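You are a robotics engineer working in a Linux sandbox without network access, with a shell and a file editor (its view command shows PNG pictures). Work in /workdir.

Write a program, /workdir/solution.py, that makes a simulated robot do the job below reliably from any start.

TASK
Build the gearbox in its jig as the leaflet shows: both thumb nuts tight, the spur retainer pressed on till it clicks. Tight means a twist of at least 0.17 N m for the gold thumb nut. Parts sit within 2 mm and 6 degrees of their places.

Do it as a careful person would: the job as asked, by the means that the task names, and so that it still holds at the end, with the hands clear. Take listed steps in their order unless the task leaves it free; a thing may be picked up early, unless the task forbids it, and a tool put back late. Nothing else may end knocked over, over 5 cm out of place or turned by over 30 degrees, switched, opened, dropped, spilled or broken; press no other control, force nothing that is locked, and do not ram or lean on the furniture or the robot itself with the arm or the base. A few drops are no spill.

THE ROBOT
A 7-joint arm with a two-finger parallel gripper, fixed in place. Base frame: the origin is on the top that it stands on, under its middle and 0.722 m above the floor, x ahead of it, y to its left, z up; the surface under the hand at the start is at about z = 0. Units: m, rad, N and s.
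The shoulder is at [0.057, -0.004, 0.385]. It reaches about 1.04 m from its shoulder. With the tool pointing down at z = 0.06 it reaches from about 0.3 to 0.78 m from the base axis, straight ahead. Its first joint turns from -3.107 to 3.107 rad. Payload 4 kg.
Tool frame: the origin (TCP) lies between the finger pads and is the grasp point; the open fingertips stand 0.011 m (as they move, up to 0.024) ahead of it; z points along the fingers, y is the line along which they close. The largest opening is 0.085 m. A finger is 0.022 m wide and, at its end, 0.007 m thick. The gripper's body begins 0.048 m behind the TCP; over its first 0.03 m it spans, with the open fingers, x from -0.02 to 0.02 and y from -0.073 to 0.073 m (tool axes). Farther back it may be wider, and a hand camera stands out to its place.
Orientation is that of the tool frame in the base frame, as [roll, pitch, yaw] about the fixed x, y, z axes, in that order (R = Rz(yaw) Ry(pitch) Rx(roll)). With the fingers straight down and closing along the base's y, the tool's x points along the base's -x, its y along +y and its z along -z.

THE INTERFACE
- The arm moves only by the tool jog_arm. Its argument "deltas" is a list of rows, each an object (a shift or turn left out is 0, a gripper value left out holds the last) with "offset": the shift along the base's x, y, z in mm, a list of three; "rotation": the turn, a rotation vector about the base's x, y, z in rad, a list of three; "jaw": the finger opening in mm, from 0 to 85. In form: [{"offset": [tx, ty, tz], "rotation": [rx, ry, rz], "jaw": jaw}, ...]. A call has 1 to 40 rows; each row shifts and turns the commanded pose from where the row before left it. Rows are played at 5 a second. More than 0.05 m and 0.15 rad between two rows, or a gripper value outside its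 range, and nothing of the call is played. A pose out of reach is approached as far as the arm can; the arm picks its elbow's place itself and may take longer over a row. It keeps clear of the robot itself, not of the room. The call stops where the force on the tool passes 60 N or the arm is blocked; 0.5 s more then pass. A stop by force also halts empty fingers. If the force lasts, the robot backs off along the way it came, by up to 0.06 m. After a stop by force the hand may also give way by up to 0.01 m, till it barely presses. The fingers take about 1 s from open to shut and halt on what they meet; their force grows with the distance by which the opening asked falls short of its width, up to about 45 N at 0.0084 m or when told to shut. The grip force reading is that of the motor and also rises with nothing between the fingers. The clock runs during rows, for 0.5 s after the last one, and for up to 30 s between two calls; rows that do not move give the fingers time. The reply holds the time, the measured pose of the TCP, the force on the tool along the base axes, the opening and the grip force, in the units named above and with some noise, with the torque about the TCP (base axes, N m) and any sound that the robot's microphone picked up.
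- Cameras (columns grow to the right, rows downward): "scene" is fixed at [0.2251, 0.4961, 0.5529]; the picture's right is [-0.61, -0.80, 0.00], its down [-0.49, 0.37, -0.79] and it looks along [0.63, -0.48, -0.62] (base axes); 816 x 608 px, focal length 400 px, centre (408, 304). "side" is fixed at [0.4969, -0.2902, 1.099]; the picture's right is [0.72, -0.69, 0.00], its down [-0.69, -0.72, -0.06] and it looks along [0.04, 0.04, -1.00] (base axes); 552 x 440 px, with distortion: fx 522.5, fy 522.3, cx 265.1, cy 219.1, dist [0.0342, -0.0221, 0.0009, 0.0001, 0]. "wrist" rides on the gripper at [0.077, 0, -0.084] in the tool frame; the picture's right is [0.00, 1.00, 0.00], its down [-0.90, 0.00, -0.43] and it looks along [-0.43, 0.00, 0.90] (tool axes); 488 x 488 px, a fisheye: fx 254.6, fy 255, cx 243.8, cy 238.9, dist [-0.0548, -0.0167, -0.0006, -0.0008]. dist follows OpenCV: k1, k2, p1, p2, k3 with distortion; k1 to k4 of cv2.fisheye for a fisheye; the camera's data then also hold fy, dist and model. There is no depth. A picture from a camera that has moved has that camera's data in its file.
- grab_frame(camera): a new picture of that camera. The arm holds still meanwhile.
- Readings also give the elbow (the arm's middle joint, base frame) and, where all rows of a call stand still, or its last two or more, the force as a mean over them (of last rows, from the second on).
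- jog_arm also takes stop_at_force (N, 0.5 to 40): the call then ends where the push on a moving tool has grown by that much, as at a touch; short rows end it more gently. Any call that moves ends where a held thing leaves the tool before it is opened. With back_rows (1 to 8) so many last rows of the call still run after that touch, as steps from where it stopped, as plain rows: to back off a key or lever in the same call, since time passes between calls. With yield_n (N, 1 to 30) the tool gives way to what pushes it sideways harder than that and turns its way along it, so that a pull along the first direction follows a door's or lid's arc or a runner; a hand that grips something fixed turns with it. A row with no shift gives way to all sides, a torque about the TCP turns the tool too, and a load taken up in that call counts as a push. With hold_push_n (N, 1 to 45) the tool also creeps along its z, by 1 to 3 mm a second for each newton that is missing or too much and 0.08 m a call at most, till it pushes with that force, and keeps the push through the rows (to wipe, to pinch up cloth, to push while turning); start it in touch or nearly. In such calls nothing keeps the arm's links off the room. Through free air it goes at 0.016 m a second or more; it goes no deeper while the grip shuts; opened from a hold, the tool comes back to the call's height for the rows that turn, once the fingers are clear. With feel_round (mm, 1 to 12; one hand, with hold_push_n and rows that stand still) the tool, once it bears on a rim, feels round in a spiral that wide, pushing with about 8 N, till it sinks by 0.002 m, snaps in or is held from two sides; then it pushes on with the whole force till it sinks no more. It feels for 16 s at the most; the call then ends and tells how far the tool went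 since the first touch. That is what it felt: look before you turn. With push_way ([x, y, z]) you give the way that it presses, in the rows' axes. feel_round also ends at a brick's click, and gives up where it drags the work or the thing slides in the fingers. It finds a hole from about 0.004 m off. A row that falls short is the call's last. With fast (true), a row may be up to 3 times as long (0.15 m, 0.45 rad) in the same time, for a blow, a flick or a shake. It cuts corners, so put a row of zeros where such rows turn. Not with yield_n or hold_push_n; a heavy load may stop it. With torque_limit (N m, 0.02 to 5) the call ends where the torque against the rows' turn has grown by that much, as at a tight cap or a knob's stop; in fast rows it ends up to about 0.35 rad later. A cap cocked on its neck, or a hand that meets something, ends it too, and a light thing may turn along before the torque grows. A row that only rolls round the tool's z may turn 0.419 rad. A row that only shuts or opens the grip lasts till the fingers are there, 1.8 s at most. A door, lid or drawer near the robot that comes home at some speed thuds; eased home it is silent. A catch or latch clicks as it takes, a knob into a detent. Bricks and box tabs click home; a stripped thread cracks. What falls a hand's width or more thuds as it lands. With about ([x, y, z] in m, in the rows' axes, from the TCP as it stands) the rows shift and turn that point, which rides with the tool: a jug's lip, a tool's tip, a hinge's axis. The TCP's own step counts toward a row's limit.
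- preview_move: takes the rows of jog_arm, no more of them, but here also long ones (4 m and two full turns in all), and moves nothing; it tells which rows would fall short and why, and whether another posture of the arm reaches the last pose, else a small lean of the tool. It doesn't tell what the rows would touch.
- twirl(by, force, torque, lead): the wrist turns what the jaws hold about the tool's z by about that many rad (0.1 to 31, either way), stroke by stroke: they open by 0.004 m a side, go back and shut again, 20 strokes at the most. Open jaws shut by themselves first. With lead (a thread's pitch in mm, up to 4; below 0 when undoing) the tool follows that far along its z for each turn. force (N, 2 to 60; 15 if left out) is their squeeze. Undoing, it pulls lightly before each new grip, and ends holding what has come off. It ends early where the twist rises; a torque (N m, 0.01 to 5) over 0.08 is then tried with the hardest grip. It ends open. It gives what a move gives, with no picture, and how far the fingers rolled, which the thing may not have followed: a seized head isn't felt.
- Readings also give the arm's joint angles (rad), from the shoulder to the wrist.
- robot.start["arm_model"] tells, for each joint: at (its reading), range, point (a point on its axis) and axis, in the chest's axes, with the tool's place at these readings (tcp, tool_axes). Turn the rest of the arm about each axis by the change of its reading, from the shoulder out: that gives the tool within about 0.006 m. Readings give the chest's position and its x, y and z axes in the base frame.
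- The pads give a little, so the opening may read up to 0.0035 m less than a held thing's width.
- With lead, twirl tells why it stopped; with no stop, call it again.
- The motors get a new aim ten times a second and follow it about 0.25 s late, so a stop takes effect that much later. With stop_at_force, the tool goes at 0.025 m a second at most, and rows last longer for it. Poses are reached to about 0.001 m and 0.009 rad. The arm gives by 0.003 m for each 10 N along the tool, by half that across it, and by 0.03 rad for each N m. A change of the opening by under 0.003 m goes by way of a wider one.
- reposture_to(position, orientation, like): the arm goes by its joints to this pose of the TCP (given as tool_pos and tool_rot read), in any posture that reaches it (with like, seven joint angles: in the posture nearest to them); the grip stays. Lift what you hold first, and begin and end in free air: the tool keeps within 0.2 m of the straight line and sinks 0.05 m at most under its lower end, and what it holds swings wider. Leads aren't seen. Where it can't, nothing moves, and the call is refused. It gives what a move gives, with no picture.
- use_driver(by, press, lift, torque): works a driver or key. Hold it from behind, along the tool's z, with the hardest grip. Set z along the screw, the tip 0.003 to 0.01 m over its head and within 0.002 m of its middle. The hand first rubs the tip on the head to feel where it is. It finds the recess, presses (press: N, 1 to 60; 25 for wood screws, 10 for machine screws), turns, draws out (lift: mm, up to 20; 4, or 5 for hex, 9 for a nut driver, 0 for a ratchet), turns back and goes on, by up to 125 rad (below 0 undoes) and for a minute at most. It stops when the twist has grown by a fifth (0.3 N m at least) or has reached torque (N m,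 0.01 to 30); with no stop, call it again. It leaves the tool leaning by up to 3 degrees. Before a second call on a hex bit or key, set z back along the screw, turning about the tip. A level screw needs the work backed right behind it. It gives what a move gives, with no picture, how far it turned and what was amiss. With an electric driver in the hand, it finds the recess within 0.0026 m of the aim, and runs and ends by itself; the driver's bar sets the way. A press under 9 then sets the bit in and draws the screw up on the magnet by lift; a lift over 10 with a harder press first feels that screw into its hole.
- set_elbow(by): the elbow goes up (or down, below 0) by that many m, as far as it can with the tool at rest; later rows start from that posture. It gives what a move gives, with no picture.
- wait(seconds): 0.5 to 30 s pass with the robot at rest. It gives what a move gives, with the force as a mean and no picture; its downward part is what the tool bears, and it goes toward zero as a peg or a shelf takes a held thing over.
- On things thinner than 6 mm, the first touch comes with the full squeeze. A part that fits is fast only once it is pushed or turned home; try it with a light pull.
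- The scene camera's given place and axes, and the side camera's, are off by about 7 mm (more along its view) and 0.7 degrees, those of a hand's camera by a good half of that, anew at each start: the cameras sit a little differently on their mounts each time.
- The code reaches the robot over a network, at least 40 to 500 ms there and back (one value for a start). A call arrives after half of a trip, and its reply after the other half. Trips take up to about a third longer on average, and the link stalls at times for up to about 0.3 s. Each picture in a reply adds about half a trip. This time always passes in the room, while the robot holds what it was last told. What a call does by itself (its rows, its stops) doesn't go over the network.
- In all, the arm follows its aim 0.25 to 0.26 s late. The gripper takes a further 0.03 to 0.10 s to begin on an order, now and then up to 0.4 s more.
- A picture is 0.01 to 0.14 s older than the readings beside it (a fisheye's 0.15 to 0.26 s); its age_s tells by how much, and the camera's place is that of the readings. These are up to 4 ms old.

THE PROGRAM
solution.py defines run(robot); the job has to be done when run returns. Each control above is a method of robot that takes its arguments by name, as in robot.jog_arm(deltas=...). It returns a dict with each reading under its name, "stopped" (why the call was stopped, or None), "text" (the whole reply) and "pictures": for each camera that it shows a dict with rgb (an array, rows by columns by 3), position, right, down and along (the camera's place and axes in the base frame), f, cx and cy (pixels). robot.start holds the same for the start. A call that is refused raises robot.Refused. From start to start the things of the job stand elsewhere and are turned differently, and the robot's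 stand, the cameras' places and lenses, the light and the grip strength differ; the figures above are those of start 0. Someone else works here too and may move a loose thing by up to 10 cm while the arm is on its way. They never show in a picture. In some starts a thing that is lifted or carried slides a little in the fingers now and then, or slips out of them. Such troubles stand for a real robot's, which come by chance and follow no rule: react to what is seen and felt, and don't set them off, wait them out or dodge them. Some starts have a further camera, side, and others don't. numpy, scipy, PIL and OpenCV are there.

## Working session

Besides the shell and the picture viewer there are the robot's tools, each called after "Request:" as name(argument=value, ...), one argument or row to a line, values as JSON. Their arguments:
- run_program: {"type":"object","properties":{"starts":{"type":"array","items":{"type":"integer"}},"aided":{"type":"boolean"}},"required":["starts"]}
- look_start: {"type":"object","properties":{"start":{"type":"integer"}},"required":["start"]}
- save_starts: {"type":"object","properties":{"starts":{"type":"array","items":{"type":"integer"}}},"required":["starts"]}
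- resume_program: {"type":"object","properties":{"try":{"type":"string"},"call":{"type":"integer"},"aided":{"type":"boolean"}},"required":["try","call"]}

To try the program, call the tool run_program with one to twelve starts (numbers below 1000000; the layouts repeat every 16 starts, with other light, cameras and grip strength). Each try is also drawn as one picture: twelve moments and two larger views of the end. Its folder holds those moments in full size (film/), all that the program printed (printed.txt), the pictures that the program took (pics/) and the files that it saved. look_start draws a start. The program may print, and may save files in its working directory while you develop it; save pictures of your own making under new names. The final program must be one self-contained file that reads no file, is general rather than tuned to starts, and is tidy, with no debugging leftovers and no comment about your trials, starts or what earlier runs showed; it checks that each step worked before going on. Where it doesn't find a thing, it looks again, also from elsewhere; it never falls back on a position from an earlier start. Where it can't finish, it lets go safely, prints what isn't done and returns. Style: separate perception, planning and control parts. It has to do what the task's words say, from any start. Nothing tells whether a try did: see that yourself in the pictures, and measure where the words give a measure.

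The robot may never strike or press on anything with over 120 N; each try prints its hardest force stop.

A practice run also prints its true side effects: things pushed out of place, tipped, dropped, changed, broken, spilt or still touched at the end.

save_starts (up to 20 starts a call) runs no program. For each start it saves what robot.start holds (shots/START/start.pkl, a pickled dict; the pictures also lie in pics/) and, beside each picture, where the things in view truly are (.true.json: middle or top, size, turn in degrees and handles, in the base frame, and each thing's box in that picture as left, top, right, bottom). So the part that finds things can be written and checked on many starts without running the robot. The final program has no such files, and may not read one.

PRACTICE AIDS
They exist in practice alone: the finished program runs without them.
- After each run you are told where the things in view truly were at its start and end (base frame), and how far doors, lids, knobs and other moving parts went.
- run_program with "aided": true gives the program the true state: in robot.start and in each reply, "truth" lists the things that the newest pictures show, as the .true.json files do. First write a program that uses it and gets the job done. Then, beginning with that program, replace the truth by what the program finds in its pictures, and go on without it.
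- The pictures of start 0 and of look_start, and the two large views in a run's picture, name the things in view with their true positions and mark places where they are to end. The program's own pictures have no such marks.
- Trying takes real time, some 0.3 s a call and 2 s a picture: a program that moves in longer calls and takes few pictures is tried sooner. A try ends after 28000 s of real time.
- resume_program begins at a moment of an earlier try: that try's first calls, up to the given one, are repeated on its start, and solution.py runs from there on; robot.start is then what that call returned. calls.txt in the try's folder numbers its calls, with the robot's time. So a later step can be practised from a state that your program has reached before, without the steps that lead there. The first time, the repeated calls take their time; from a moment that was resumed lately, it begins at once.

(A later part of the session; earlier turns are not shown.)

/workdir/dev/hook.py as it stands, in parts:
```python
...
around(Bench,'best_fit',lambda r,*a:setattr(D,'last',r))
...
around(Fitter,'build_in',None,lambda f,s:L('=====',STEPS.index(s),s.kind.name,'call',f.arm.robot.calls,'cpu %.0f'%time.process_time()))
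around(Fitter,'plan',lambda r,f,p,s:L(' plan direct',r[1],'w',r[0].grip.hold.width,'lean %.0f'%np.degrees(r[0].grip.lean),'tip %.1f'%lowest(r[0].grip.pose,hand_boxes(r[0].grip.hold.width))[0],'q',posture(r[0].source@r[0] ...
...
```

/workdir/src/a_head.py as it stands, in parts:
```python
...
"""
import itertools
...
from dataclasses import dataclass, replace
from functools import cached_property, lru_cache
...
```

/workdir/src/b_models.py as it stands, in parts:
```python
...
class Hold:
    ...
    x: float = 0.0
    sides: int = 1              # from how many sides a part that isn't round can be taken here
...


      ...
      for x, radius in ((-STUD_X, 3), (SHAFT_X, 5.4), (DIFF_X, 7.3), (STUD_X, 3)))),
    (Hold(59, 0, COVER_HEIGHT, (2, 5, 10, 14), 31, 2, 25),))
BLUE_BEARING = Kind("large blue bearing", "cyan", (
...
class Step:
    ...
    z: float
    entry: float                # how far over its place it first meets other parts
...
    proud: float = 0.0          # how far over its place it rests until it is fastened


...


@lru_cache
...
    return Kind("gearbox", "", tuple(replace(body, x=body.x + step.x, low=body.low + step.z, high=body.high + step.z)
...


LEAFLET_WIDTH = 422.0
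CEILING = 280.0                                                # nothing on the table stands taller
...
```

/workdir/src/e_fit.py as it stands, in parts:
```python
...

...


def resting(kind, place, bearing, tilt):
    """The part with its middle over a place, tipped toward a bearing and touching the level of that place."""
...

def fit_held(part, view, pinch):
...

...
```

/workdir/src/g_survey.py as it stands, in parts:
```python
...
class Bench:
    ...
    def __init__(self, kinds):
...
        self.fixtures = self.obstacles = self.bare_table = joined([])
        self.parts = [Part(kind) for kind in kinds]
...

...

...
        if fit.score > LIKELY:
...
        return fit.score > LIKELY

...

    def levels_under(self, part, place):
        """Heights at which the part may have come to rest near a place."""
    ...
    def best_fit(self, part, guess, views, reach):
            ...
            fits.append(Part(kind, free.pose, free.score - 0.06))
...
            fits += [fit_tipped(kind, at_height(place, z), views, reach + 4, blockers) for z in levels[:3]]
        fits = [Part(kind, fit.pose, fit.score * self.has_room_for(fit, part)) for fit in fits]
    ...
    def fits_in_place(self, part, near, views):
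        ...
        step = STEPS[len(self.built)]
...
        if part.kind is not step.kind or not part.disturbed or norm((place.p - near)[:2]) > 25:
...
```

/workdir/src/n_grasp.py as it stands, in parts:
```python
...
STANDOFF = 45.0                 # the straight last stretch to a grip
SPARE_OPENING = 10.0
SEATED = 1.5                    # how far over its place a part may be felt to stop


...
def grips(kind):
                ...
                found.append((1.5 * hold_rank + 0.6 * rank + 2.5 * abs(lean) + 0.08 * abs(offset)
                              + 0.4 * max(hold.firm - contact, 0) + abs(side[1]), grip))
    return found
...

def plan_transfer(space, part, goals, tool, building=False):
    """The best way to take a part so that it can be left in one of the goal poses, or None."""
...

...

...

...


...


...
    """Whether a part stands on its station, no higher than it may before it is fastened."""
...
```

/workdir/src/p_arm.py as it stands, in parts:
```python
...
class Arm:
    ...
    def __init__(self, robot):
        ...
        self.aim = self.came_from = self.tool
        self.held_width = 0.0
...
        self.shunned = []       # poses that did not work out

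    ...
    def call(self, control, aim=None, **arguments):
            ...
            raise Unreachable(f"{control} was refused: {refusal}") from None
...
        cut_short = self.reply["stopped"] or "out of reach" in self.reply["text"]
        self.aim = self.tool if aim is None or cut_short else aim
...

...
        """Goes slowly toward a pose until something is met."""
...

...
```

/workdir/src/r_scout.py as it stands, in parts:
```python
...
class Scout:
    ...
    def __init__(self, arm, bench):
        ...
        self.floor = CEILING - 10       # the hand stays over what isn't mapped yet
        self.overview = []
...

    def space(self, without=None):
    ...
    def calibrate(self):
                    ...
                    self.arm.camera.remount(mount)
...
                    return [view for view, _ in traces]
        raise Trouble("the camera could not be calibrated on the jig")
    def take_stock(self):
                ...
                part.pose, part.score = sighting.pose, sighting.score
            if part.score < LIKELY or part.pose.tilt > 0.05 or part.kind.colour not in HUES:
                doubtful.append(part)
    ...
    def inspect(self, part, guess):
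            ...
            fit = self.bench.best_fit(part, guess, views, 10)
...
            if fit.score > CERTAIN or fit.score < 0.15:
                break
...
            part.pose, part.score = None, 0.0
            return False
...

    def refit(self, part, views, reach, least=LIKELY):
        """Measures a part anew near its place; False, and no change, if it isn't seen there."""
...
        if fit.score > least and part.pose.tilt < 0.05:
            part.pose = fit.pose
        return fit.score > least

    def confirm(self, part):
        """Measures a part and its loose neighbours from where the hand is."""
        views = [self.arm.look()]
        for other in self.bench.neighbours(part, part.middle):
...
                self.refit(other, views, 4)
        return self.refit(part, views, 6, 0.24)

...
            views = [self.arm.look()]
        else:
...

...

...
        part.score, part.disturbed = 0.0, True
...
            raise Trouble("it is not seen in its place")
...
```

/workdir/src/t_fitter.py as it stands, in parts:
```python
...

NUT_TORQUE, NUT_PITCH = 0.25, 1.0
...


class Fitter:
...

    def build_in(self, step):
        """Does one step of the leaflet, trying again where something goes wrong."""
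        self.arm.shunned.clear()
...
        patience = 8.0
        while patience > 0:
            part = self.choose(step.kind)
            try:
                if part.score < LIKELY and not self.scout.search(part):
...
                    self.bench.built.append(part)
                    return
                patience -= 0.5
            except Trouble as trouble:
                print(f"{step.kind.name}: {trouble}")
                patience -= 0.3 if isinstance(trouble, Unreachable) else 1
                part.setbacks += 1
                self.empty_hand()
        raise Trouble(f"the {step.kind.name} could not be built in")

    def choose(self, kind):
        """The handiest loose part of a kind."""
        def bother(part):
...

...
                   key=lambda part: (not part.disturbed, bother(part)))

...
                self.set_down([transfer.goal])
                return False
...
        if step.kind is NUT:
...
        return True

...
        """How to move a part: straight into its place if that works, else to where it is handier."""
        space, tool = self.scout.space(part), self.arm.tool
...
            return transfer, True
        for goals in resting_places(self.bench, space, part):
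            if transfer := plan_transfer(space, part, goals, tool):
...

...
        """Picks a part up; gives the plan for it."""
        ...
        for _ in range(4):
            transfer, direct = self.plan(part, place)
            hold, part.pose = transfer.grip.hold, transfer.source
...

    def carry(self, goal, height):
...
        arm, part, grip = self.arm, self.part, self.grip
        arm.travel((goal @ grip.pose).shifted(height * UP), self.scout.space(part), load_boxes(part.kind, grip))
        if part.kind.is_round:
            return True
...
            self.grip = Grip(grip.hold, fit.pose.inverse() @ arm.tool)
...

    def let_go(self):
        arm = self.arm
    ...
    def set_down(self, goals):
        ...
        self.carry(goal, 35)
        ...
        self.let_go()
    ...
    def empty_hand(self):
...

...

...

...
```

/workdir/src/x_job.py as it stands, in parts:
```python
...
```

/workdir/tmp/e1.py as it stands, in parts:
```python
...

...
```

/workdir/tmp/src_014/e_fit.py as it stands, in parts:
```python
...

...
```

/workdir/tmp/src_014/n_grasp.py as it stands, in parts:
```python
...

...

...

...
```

```bash
cd /workdir && cp -r src tmp/src_014 && cat > tmp/e34.py <<'E'
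from ed import *
f='src/b_models.py'
cut(f,'    entry: float                # how far over','@lru_cache\ndef assembly','''    entry: float                # how far over its place it first meets other parts
    guided: float               # how far over its place it can be let go without falling off
    proud: float = 0.0          # how far over its place it rests until it is fastened


STEPS = (Step(CASE, 0, 0, 9, 5.5),
         Step(BLUE_BEARING, DIFF_X, 9, 4, 5.5), Step(RED_BEARING, SHAFT_X, 9, 4, 5.5),
         Step(PIN, IDLER_X, 9, 8, 5), Step(IDLER, IDLER_X, 17, 14, 10),
         Step(DIFF, DIFF_X, 9, 12, 5), Step(SHAFT, SHAFT_X, 9, 12, 5),
         Step(COVER, 0, 9, 62, 37),
         Step(NUT, STUD_X, 36, 15, 11, 6), Step(NUT, -STUD_X, 36, 15, 11, 6),
         Step(BLUE_BEARING, DIFF_X, 36, 15, 10), Step(RED_BEARING, SHAFT_X, 36, 35, 30),
         Step(SLIPPER, SHAFT_X, 44, 27, 22), Step(SPUR, SHAFT_X, 52, 19, 14),
         Step(RETAINER, SHAFT_X, 60, 11, 8, 4))


''')
cut(f,'def assembly(count):','LEAFLET_WIDTH =','''def assembly(count, station=None):
    """The gearbox after so many steps, or just the round parts on one of its stations, as one part."""
    steps = [step for step in STEPS[:count] if station is None or step.kind.is_round and step.x == station]
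    return Kind("gearbox", "", tuple(replace(body, x=body.x + step.x, low=body.low + step.z, high=body.high + step.z)
                                     for step in steps for body in step.kind.bodies), ())


''')
sub(f,'''can be taken here
''','''can be taken here
    firm: float = 8.0           # the length of contact at which the part can't swing between the pads
''')
sub(f,'Hold(59, 0, COVER_HEIGHT, (5, 15), 31, 2)','Hold(59, 0, COVER_HEIGHT, (2, 5, 10, 14), 31, 2, 25)')

f='src/e_fit.py'
cut(f,'def fit_held(part, view):',None,'''def fit_held(part, view, pinch):
    """The pose of a long part between the fingers, where it may have swung about the point `pinch`."""
    def swung(angle):
        guess = Part(part.kind, part.pose.turned(angle * view.tool.R[:, 1], pinch))
        return replace(guess, score=refine(guess, [view], freedoms_of([UP])).score - 0.06 * (angle != 0))

    return best_of(map(swung, np.radians(np.arange(-32, 33, 2))))


''')
sub(f,'''def resting(kind''','''def fit_anew(part, views, reach, blockers=()):
    """Like fit_level, but leaves a known place only for one that fits clearly better."""
    near = refine(part, views, 0.7 * level_freedoms(part.kind), blockers)
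    far = fit_level(part, views, reach, blockers)
    return far if far.score > near.score + 0.08 or far.pose.is_near(near.pose, 1, 0.02) else near


def resting(kind''')

f='src/g_survey.py'
sub(f,'''        self.jig = None
''','''        self.jig = self.gearbox = None
''')
sub(f,'''        elif best_of(fits).score < CERTAIN or guess.pose.tilt > 0.05 or part.disturbed or len(kind.rests) > 1:
''','''        elif len(fits) > 1 or part.disturbed or len(kind.rests) > 1 or prominence(fits[0], views) < CERTAIN:
''')
sub(f,'place = place_of(self, step)','place = self.place_of(step)')
sub(f,'''    def levels_under(''','''    def place_of(self, step):
        return self.gearbox @ level_pose(step.x, 0, step.z)

    def fit_gearbox(self, count, views):
        """Measures the gearbox, with so many parts in it, within its play in the jig; False if it isn't there."""
        fit = fit_level(Part(assembly(count), self.jig), views, 3)
        if fit.score > LIKELY:
            self.gearbox = fit.pose
            for part, step in zip(self.built, STEPS):
                part.pose = self.place_of(step)
        return fit.score > LIKELY

    def fit_place(self, step, views):
        """A step's place, centred on the parts that are already on its station."""
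        whole, stack = (Part(assembly(len(self.built), station), self.gearbox) for station in (None, step.x))
        if stack.kind.bodies:
            stack = refine(stack, views, 0.5 * freedoms_of([X, Y]), [whole])
        return self.place_of(step).shifted(stack.pose.p - whole.pose.p)

    def levels_under(''')

f='src/n_grasp.py'
sub(f,'2 * ramp(contact, 8, 3)','0.4 * max(hold.firm - contact, 0)')
cut(f,'def place_of(bench, step):',None,'''def suits_building(kind, grip):
    """Whether a grip is upright and firm enough to put the part into its place with it."""
    return grip.lean <= (0.01 if kind is NUT else 0.72) and contact_length(grip) > grip.hold.firm - 9


def is_in_place(part, place, proud):
    """Whether a part stands on its station, no higher than it may before it is fastened."""
    *aside, over = part.pose.p - place.p
    skew = part.pose.tilt if part.kind.is_round else part.pose.angle_to(place)
    return skew < 0.1 and norm(aside) < 3 and -2 < over < proud + SEATED


''')
sub(f,'SPARE_OPENING = 10.0\n','SPARE_OPENING = 10.0\nSEATED = 1.5                    # how far over its place a part may be felt to stop\n')
sub(f,'tool, most_lean=np.pi):','tool, building=False):')
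sub(f,'''    options = [option for option in grips(part.kind) if goals and option[1].lean <= most_lean]
    return transfers.get(cheapest(options, penalty)[1])''','''    options = [(cost, grip) for cost, grip in grips(part.kind) if not building or suits_building(part.kind, grip)]
    return transfers.get(cheapest(options, penalty)[1]) if goals else None''')

f='src/p_arm.py'
sub(f,'''        self.held_width = 0.0
        self.shunned''','''        self.held_width = 0.0
        self.heard_click = False
        self.shunned''')
sub(f,'''        cut_short =''','''        self.heard_click |= any(sound in self.reply["text"] for sound in ("click", "snap"))
        cut_short =''')
sub(f,'def touch(self, goal, force=5.0):','def touch(self, goal, force=3.0):')
sub(f,'self.steer(goal, step=2, stop_at_force=force)','self.steer(goal, step=1.2, stop_at_force=force)')

f='src/r_scout.py'
sub(f,'''        self.overview = []
''','''        self.overview = []
        self.gearbox_views = []         # taken since the gearbox was last touched
''')
sub(f,'self.bench.jig = jig\n','self.bench.jig = self.bench.gearbox = jig\n')
sub(f,'part.kind in (PIN, DIFF)','part.kind.colour not in HUES')
sub(f,'''            if fit.score > CERTAIN or fit.score < 0.15:
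                break
        if len(views) < 2 or min(fit.score, prominence(fit, views) + 0.05) < LIKELY:
''','''            fit.score = min(fit.score, prominence(fit, views) + 0.05)
            if fit.score > CERTAIN or fit.score < 0.15:
                break
        if len(views) < 2 or fit.score < LIKELY:
''')
cut(f,'    def refit(self',None,'''    def refit(self, part, views, reach, least=LIKELY):
        """Measures a part anew near its place; False, and no change, if it isn't seen there."""
        fit = fit_anew(part, views, reach, self.bench.neighbours(part, part.middle))
        if fit.score > least and part.pose.tilt < 0.05:
            part.pose = fit.pose
        return fit.score > least

    def confirm(self, part):
        """Measures a part and its loose neighbours from where the hand is."""
        views = [self.arm.look()]
        for other in self.bench.neighbours(part, part.middle):
            if other not in self.bench.built and other.kind.colour in HUES:
                self.refit(other, views, 4)
        return self.refit(part, views, 6, 0.24)

    def view_gearbox(self, count):
        """Measures the gearbox, which is to have so many parts in it, from the side and from above."""
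        target = self.bench.gearbox([0, 0, STEPS[count - 1].z])
        if norm(self.arm.tool.p - target) < 160:
            views = [self.arm.look()]
        else:
            views = self.view(target, 160, bearing_of(SHOULDER - target) + 0.9, 0.5)
        views += self.view(target, 150, taken=views)
        if not (views and self.bench.fit_gearbox(count, views)):
            raise Trouble("the gearbox does not look as it should")
        self.gearbox_views = views

    def measure_place(self, step):
        """Where exactly a step's part belongs."""
        if self.bench.built and not self.gearbox_views:
            self.view_gearbox(len(self.bench.built))
        return self.bench.fit_place(step, self.gearbox_views)

    def check_seated(self, part):
        """Looks whether the part that was just put in has stayed there."""
        part.score, part.disturbed = 0.0, True
        self.view_gearbox(len(self.bench.built) + 1)
        if not self.refit(part, self.gearbox_views, 2, FAINT):
            raise Trouble("it is not seen in its place")
        part.score = CERTAIN


''')

f='src/t_fitter.py'
sub(f,'SEATED = 1.5                    # how far over its place a part may be felt to stop\n','')
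sub(f,'NUT_TORQUE, NUT_PITCH = 0.25, 1.0\n','NUT_TORQUE, NUT_PITCH = 0.25, 1.0\nLIGHT_PUSH, RETAINER_PUSH = 9.0, 30.0\n')
cut(f,'    def build_in(self, step):','    def choose(','''    def build_in(self, step):
        """Does one step of the leaflet, trying again where something goes wrong."""
        self.arm.shunned.clear()
        self.arm.heard_click = False
        patience = 8.0
        while patience > 0:
            part = self.choose(step.kind)
            try:
                if part.score < LIKELY and not self.scout.search(part):
                    patience -= 3
                    raise Trouble("it was not found")
                if self.advance(part, step):
                    self.bench.built.append(part)
                    return
                patience -= 0.5
            except Trouble as trouble:
                print(f"{step.kind.name}: {trouble}")
                patience -= 0.3 if isinstance(trouble, Unreachable) else 1
                part.setbacks += 1
                self.empty_hand()
        raise Trouble(f"the {step.kind.name} could not be built in")

''')
sub(f,'of a kind, searched for if need be."""','of a kind."""')
cut(f,'        part = min((part for part in self.bench.parts','        for goals in resting_places','''        return min((part for part in self.bench.parts if part.kind is kind and part not in self.bench.built),
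                   key=lambda part: (not part.disturbed, bother(part)))

    def advance(self, part, step):
        """Works on a part; True if it is then built in, False if it has only been made handier."""
        place, over = self.scout.measure_place(step), np.inf
        if not is_in_place(part, place, step.proud):
            transfer, direct = self.fetch(part, place)
            if not direct:
                self.set_down([transfer.goal])
                return False
            over = self.seat(step, transfer.goal)
            self.scout.check_seated(part)
        home = Pose(at_height(part.pose.p, place.p[2]), place.R)
        if step.kind is NUT:
            self.tighten(part, home)
        if step.proud or over > SEATED:
            self.press_home(part, home)
        return True

    def plan(self, part, place):
        """How to move a part: straight into its place if that works, else to where it is handier."""
        space, tool = self.scout.space(part), self.arm.tool
        if part.pose.tilt < 0.05 and (transfer := plan_transfer(space, part, equals(part.kind, place), tool, True)):
            return transfer, True
''')
sub(f,'def fetch(self, part, step):','def fetch(self, part, place):')
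sub(f,'self.plan(part, step)','self.plan(part, place)')
cut(f,'    def carry(self','    def let_go','''    def carry(self, goal, height):
        """Brings the held part to a height over a pose; False if a long part has swung far in the fingers."""
        arm, part, grip = self.arm, self.part, self.grip
        arm.travel((goal @ grip.pose).shifted(height * UP), self.scout.space(part), load_boxes(part.kind, grip))
        if part.kind.is_round:
            return True
        fit = fit_held(Part(part.kind, self.held_pose), arm.look(), arm.tool(grip.pinch))
        swing = fit.pose.angle_to(self.held_pose)
        if swing < 0.15:
            self.grip = Grip(grip.hold, fit.pose.inverse() @ arm.tool)
        return swing < 0.15

''')
sub(f,'''shifted(-8 * UP), 3)''','''shifted(-8 * UP))''')
sub(f,'''self.arm.tool.R), 3)''','''self.arm.tool.R))''')
cut(f,'    def seat(self',None,'''    def seat(self, step, goal):
        """Puts the held part into its place and lets go; gives how far over its place it was felt to stop."""
        arm, part = self.arm, self.part
        entry = goal.shifted(step.entry * UP)
        if not self.carry(entry, 20):
            raise Trouble("it has swung in the fingers")
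        hover, hand, self.scout.gearbox_views = arm.aim, goal @ self.grip.pose, []
        arm.creep(hand.shifted((step.entry + 5) * UP), 0.35)
        self.sink(hand, step.proud)
        *aside, over = arm.tool.p - hand.p
        missed_thread = step.kind is NUT and over < SEATED
        missed_boss = step.kind is PIN and norm(aside) > 3
        if missed_thread or missed_boss or over > step.guided:
            arm.line(Pose(at_height(arm.aim.p, hover.p[2]), arm.aim.R), step=5)
            if missed_thread:
                self.put_aside()
                part.pose, part.score = part.pose @ overturned(NUT), CERTAIN
            raise Trouble("it is upside down" if missed_thread else "it did not go into its place")
        self.let_go()
        part.pose = goal.shifted(at_height(np.array(aside) / 2, step.proud * (over > SEATED)))
        return over

    def sink(self, hand, proud):
        """Lowers the held part, feeling for the way in where it catches more than `proud` of its place."""
        arm = self.arm
        arm.touch(hand.shifted(-3 * UP))
        for _ in range(3):
            caught_at = arm.tool.p[2]
            if caught_at - hand.p[2] < proud + SEATED:
                break
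            arm.press(LIGHT_PUSH, feel_round=3)
            arm.shift(3 * UP)
            arm.touch(Pose(at_height(arm.tool.p, hand.p[2] - 3), arm.tool.R), 5)
            if arm.tool.p[2] > caught_at - 1.5:
                break

    def stand_over(self, part, home, grip, opening):
        """Brings the empty hand over a part; gives the tool pose of that grip once the part is home."""
        arm = self.arm
        pose = plan_handhold(self.scout.space(part), spins(home), grip, arm.tool, True)[1]
        if pose is None:
            raise Unreachable("there is no room for the hand over it")
        hand, self.scout.gearbox_views = pose @ grip.pose, []
        arm.jaw(opening)
        if not arm.tool.is_near(hand.shifted(STANDOFF * UP), 15, 0.3):
            arm.travel(hand.shifted(STANDOFF * UP), self.scout.space())
        return hand

    def tighten(self, nut, home):
        """Spins a nut down its stud until it takes the full torque."""
        arm, grip = self.arm, min(grips(NUT), key=lambda option: option[0])[1]
        opening, nut.score = grip.hold.width + SPARE_OPENING, 0.0
        hand = self.stand_over(nut, home, grip, opening)
        for _ in range(6):
            upright = rot(np.cross(arm.tool.axis, -UP)) @ arm.tool.R     # keeps the roll that the strokes left
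            if not arm.creep(Pose(hand.p + 3 * UP, upright), 0.8):
                break
            arm.call("twirl", by=20, force=20, torque=NUT_TORQUE, lead=NUT_PITCH)
            if arm.reply["stopped"]:
                break
        outcome = arm.reply["text"]
        arm.jaw(opening)
        arm.shift(STANDOFF * UP, step=12)
        if "rose to the torque" not in outcome:
            raise Trouble("it did not come tight")

    def press_home(self, part, home):
        """Presses on a part with the fingertips and feels whether it stands at its right height."""
        arm, (top, grip) = self.arm, pressing_grip(part.kind, home, self.bench.cloud(part))
        hand = self.stand_over(part, top, grip, grip.hold.width)
        arm.creep(hand.shifted(10 * UP), 1.0)
        arm.touch(hand.shifted(-4 * UP))
        arm.press(RETAINER_PUSH if part.kind is RETAINER else LIGHT_PUSH)
        if arm.tool.p[2] - hand.p[2] > SEATED:
            arm.press(2 * LIGHT_PUSH, feel_round=2)
        over = arm.tool.p[2] - hand.p[2]
        arm.shift(STANDOFF * UP, step=12)
        part.pose, part.score = home.shifted(over * UP), CERTAIN * (over > -SEATED - 1)
        if over > SEATED or not part.score:
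            raise Trouble("it does not stand at its right height")
        if part.kind is RETAINER and not arm.heard_click:
            raise Trouble("it did not click")


''')
sub('src/n_grasp.py','''def is_in_place(''','''def pressing_grip(kind, home, cloud):
    """Where to press on a part that is home, and how, with the fingers astride whatever stands out of it."""
    middle = kind.holds[0].x * X
    top = Pose(home(at_height(middle, kind.cloud[norm((kind.cloud - middle)[:, :2]) < 16, 2].max())))
    standing_out = norm((cloud[cloud[:, 2] > top.p[2] - 1.5] - top.p)[:, :2])
    opening = 2 * standing_out[standing_out < 7].max(initial=-2.5) + 5
    return top, Grip(Hold(opening, 0, 0, ()), Pose(tip_reach(opening) * UP, attitude(0)))


def is_in_place(''')
f='src/x_job.py'
sub(f,'''    arm.shift(60 * UP)
''','''    with suppress(Trouble):
        arm.shift(60 * UP)
''')
sub('src/a_head.py','import itertools\n','import itertools\nfrom contextlib import suppress\n')
f='dev/hook.py'
cut(f,"around(None,'fit_level'","around(Fitter,'build_in'",'''around(None,'fit_anew',lambda r,*a:setattr(D,'lvl',r))
around(Scout,'refit',lambda r,s,p,v,reach,*a:L('  refit #%d'%(D.n-1),sys._getframe(2).f_code.co_name,r,err(D.lvl)) if reach!=4 else 0)
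around(None,'fit_level',lambda r,*a:setattr(D,'fl',r))
around(Bench,'fit_gearbox',lambda r,b,n,v:L('  gearbox #%d'%(D.n-1),r,len(v),'s%.2f'%D.fl.score,'play',b.jig.local(D.fl.pose.p)[:2],err(Part(CASE,D.fl.pose)).split('tilt 0',1)[-1]))
around(Bench,'fit_place',lambda r,b,s,v:norm(r.p-b.place_of(s).p)<.6 or L('  place shift',r.p-b.place_of(s).p))
around(None,'fit_held',lambda r,p,v,*a:L('  held #%d'%v.n,'swing %.0f'%np.degrees(r.pose.angle_to(p.pose)),'s%.2f'%r.score,err(r).split('ERR')[-1]))
''')
E
(cd tmp; python3 e34.py); dev/build.sh dev/hook.py; cat dev/mock.py; grep -h "twirl" runs/014_*/log.txt | grep -v "rose to" | grep -E "stopped|room" | cut -c1-200
```

```text
# kinematic mock: python3 dev/mock.py [drop probability] [seed] [layouts...]
import sys; sys.path.insert(0,'/workdir/dev')
from data import *
import sol
from scipy.spatial import Delaunay
W=pickle.load(open('/workdir/tmp/worlds.pkl','rb'))
PD=float(sys.argv[1]) if len(sys.argv)>1 else 0; rng=np.random.default_rng(int(sys.argv[2]) if len(sys.argv)>2 else 0)
class Robot:
    class Refused(Exception): pass
    def __init__(s,start): s.start=start; s.tool=None; s.open=85.; s.held=None; s.t=0; s.roll=0; s.log=[]; s.n=0
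    def reply(s,stopped=None,text=''):
        q=posture(s.tool); s.q=s.q if q is None else q; s.n+=1
        if q is None: s.log.append('NOPOSTURE')
        return dict(tool_pos=s.tool.p/1000,tool_rot=Rotation.from_matrix(s.tool.R).as_euler('xyz'),force=[0,0,0],opening=s.open/1000,stopped=stopped,text=text or stopped or '',**{'joint angles':s.q})
    def wait(s,seconds): return s.reply()
    def grab_frame(s,camera): return s.start
    def twirl(s,**k):
        s.roll+=1; s.open=32; s.tool=s.tool.turned(.3*UP,s.tool.p) if posture(s.tool.turned(.3*UP,s.tool.p)) is not None else s.tool
        return s.reply(None,'rose to the torque' if s.roll%3==0 else '')
    def reposture_to(s,position,orientation,like):
        old=s.tool; s.tool=Pose(np.array(position)*1000,Rotation.from_euler('xyz',orientation).as_matrix())
        if s.held and rng.random()<PD:
            p=s.held[0]; k=p.kind; tilt=rng.choice([0,*k.rests]) if k.is_round else 0
            for i in range(200):
                c=old.p+(s.tool.p-old.p)*rng.random()+rng.normal(size=3)*(15+i/3); on=polygon_distance(B.jig.local(c),JIG_PLATE)<0
                f=resting(k,at_height(c,12*on),rng.random()*6.28,tilt)
                if distances(f.cloud[f.cloud[:,2]>12*on+3],B.cloud(p)).min()>2.5: break
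            p.true=f.pose; s.held=None; s.open=0; s.log.append('DROP %s t%.0f %s'%(k.name,np.degrees(tilt),B.jig.local(c)[:2].round())); return s.reply('the held thing left the tool')
        return s.reply()
    def jog_arm(s,deltas,stop_at_force=None,hold_push_n=None,**k):
        assert 1<=len(deltas)<=40
        for d in deltas:
            assert norm(d.get('offset',[0]*3))<=50 and norm(d.get('rotation',[0]*3))<=.15
            s.tool=Pose(s.tool.p+d.get('offset',0),rot(d.get('rotation',[0,0,0]))@s.tool.R)
            if 'jaw' in d:
                if s.held: s.held[0].true=s.tool@s.held[1]; s.held=None
                s.open=d['jaw']
                if not s.open:
                    for p in B.parts:
                        for h in p.kind.holds:
                            g=Grip(h,p.true.inverse()@s.tool)
                            if p not in B.built and contact_length(g)>2 and abs(g.pose.local(h.x*X)[1])<2 and abs(A.opening-h.width-10)<2: s.held=(p,s.tool.inverse()@p.true); s.open=h.width; g.lean>.01 and s.log.append('%s lean%.0f/%.0f w%d'%(p.kind.name,np.degrees(g.lean),180-np.degrees(s.tool.tilt),h.width))
            if s.held and stop_at_force:
                p=s.held[0]; P=s.tool@s.held[1]; st=STEPS[len(B.built)]
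                floor=12+st.z+st.proud if norm((P.p-place_of(B,st).p)[:2])<3 else 0
                low=P(p.kind.cloud)[:,2].min()
                if low<floor: s.tool=s.tool.shifted((floor-low)*UP); return s.reply('touch')
        return s.reply(None,'click' if hold_push_n else '')
def near(kind,pose,r): return [Part(kind,p.true,.6) for p in B.parts if p.kind is kind and norm((p.true(kind.middle)-pose(kind.middle))[:2])<r]
sol.fit_level=lambda part,v,r,b=():([Part(part.kind,part.pose.shifted(at_height(f.middle-part.middle,0)),.6) for f in near(part.kind,part.pose,r)] or [Part(part.kind,part.pose)])[0]
sol.fit_held=lambda p,v:p
sol.prominence=lambda p,v:p.score
sol.Mosaic=lambda *a:None
Bench.best_fit=lambda s,p,g,v,r:(near(p.kind,g.pose,r) or [Part(p.kind,g.pose)])[0]
Bench.sightings=lambda s,p,m,v:[Part(p.kind,p.true,.5)]
sol.print=lambda *a:R.log.append('!! '+a[0]) if 'slipped' not in a[0] else 0
def mapb(self):
    global B,A; B=self.bench; A=self.arm; B.obstacles=w['ob']; B.fixtures=w['fx']; B.jig=jig=Pose(*w['jig']); self.floor=0
    B.parts=[Part(KINDS[n],Pose(p,R),.5) for n,p,R in w['parts']]; self.overview=[1]
    for p in B.parts: p.true=p.pose
    g=Chart(jig.p,500,12).xy.reshape(-1,2); B.bare_table=at_height(g[Delaunay(np.array([p.pose.p[:2] for p in B.parts]+[[0,0]])).find_simplex(g)>=0],0)
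    R.tool=Pose(jig.p+180*UP,attitude(bearing_of(jig.p-SHOULDER))); A.call('wait',seconds=1)
Scout.map_bench=mapb
for s,w in W.items():
    if sys.argv[3:] and str(s) not in sys.argv[3:]: continue
    R=Robot(pickle.load(open('/workdir/shots/0/start.pkl','rb'))); t0=time.time(); sol.run(R)
    print(s,'%.0fs %d calls'%(time.time()-t0,R.n),' | '.join(R.log),flush=True)
 706.2   >> twirl fingers rolled: 0.0 / strokes: 0 / stopped: the grip shut on nothing F [-1.3, -1.1, 0.5]
 953.8   >> twirl fingers rolled: 0.0 / strokes: 3 / stopped: the arm has no room for the strokes F [0.2, -0.6, -0.4]
 978.6   >> twirl fingers rolled: 0.0 / strokes: 3 / stopped: the arm has no room for the strokes F [-0.2, 0.0, 0.2]
1003.8   >> twirl fingers rolled: 0.0 / strokes: 3 / stopped: the arm has no room for the strokes F [-0.3, -0.8, 0.4]
1028.8   >> twirl fingers rolled: 0.0 / strokes: 3 / stopped: the arm has no room for the strokes F [-0.5, 0.0, 1.3]
 757.0   >> twirl fingers rolled: 0.0 / strokes: 0 / stopped: the grip shut on nothing F [-0.8, -2.1, 0.0]
```

```bash
cd /workdir; ls; wc -l src/*.py dev/*.py
```

```text
dev
pics
runs
shots
solution.py
src
start0
tmp
   158 src/a_head.py
   205 src/b_models.py
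   247 src/c_camera.py
   207 src/e_fit.py
   239 src/g_survey.py
   171 src/m_plan.py
   174 src/n_grasp.py
   122 src/p_arm.py
   195 src/r_scout.py
   246 src/t_fitter.py
    19 src/x_job.py
    53 dev/ba.py
    25 dev/ba2.py
    68 dev/base0.py
    65 dev/base1.py
    65 dev/collect.py
    22 dev/data.py
    36 dev/exp_creep.py
   124 dev/exp_full.py
    92 dev/hook.py
    67 dev/mock.py
    12 dev/mont.py
    24 dev/rd.py
  1983 dev/sol.py
    30 dev/vis.py
  4649 total
```

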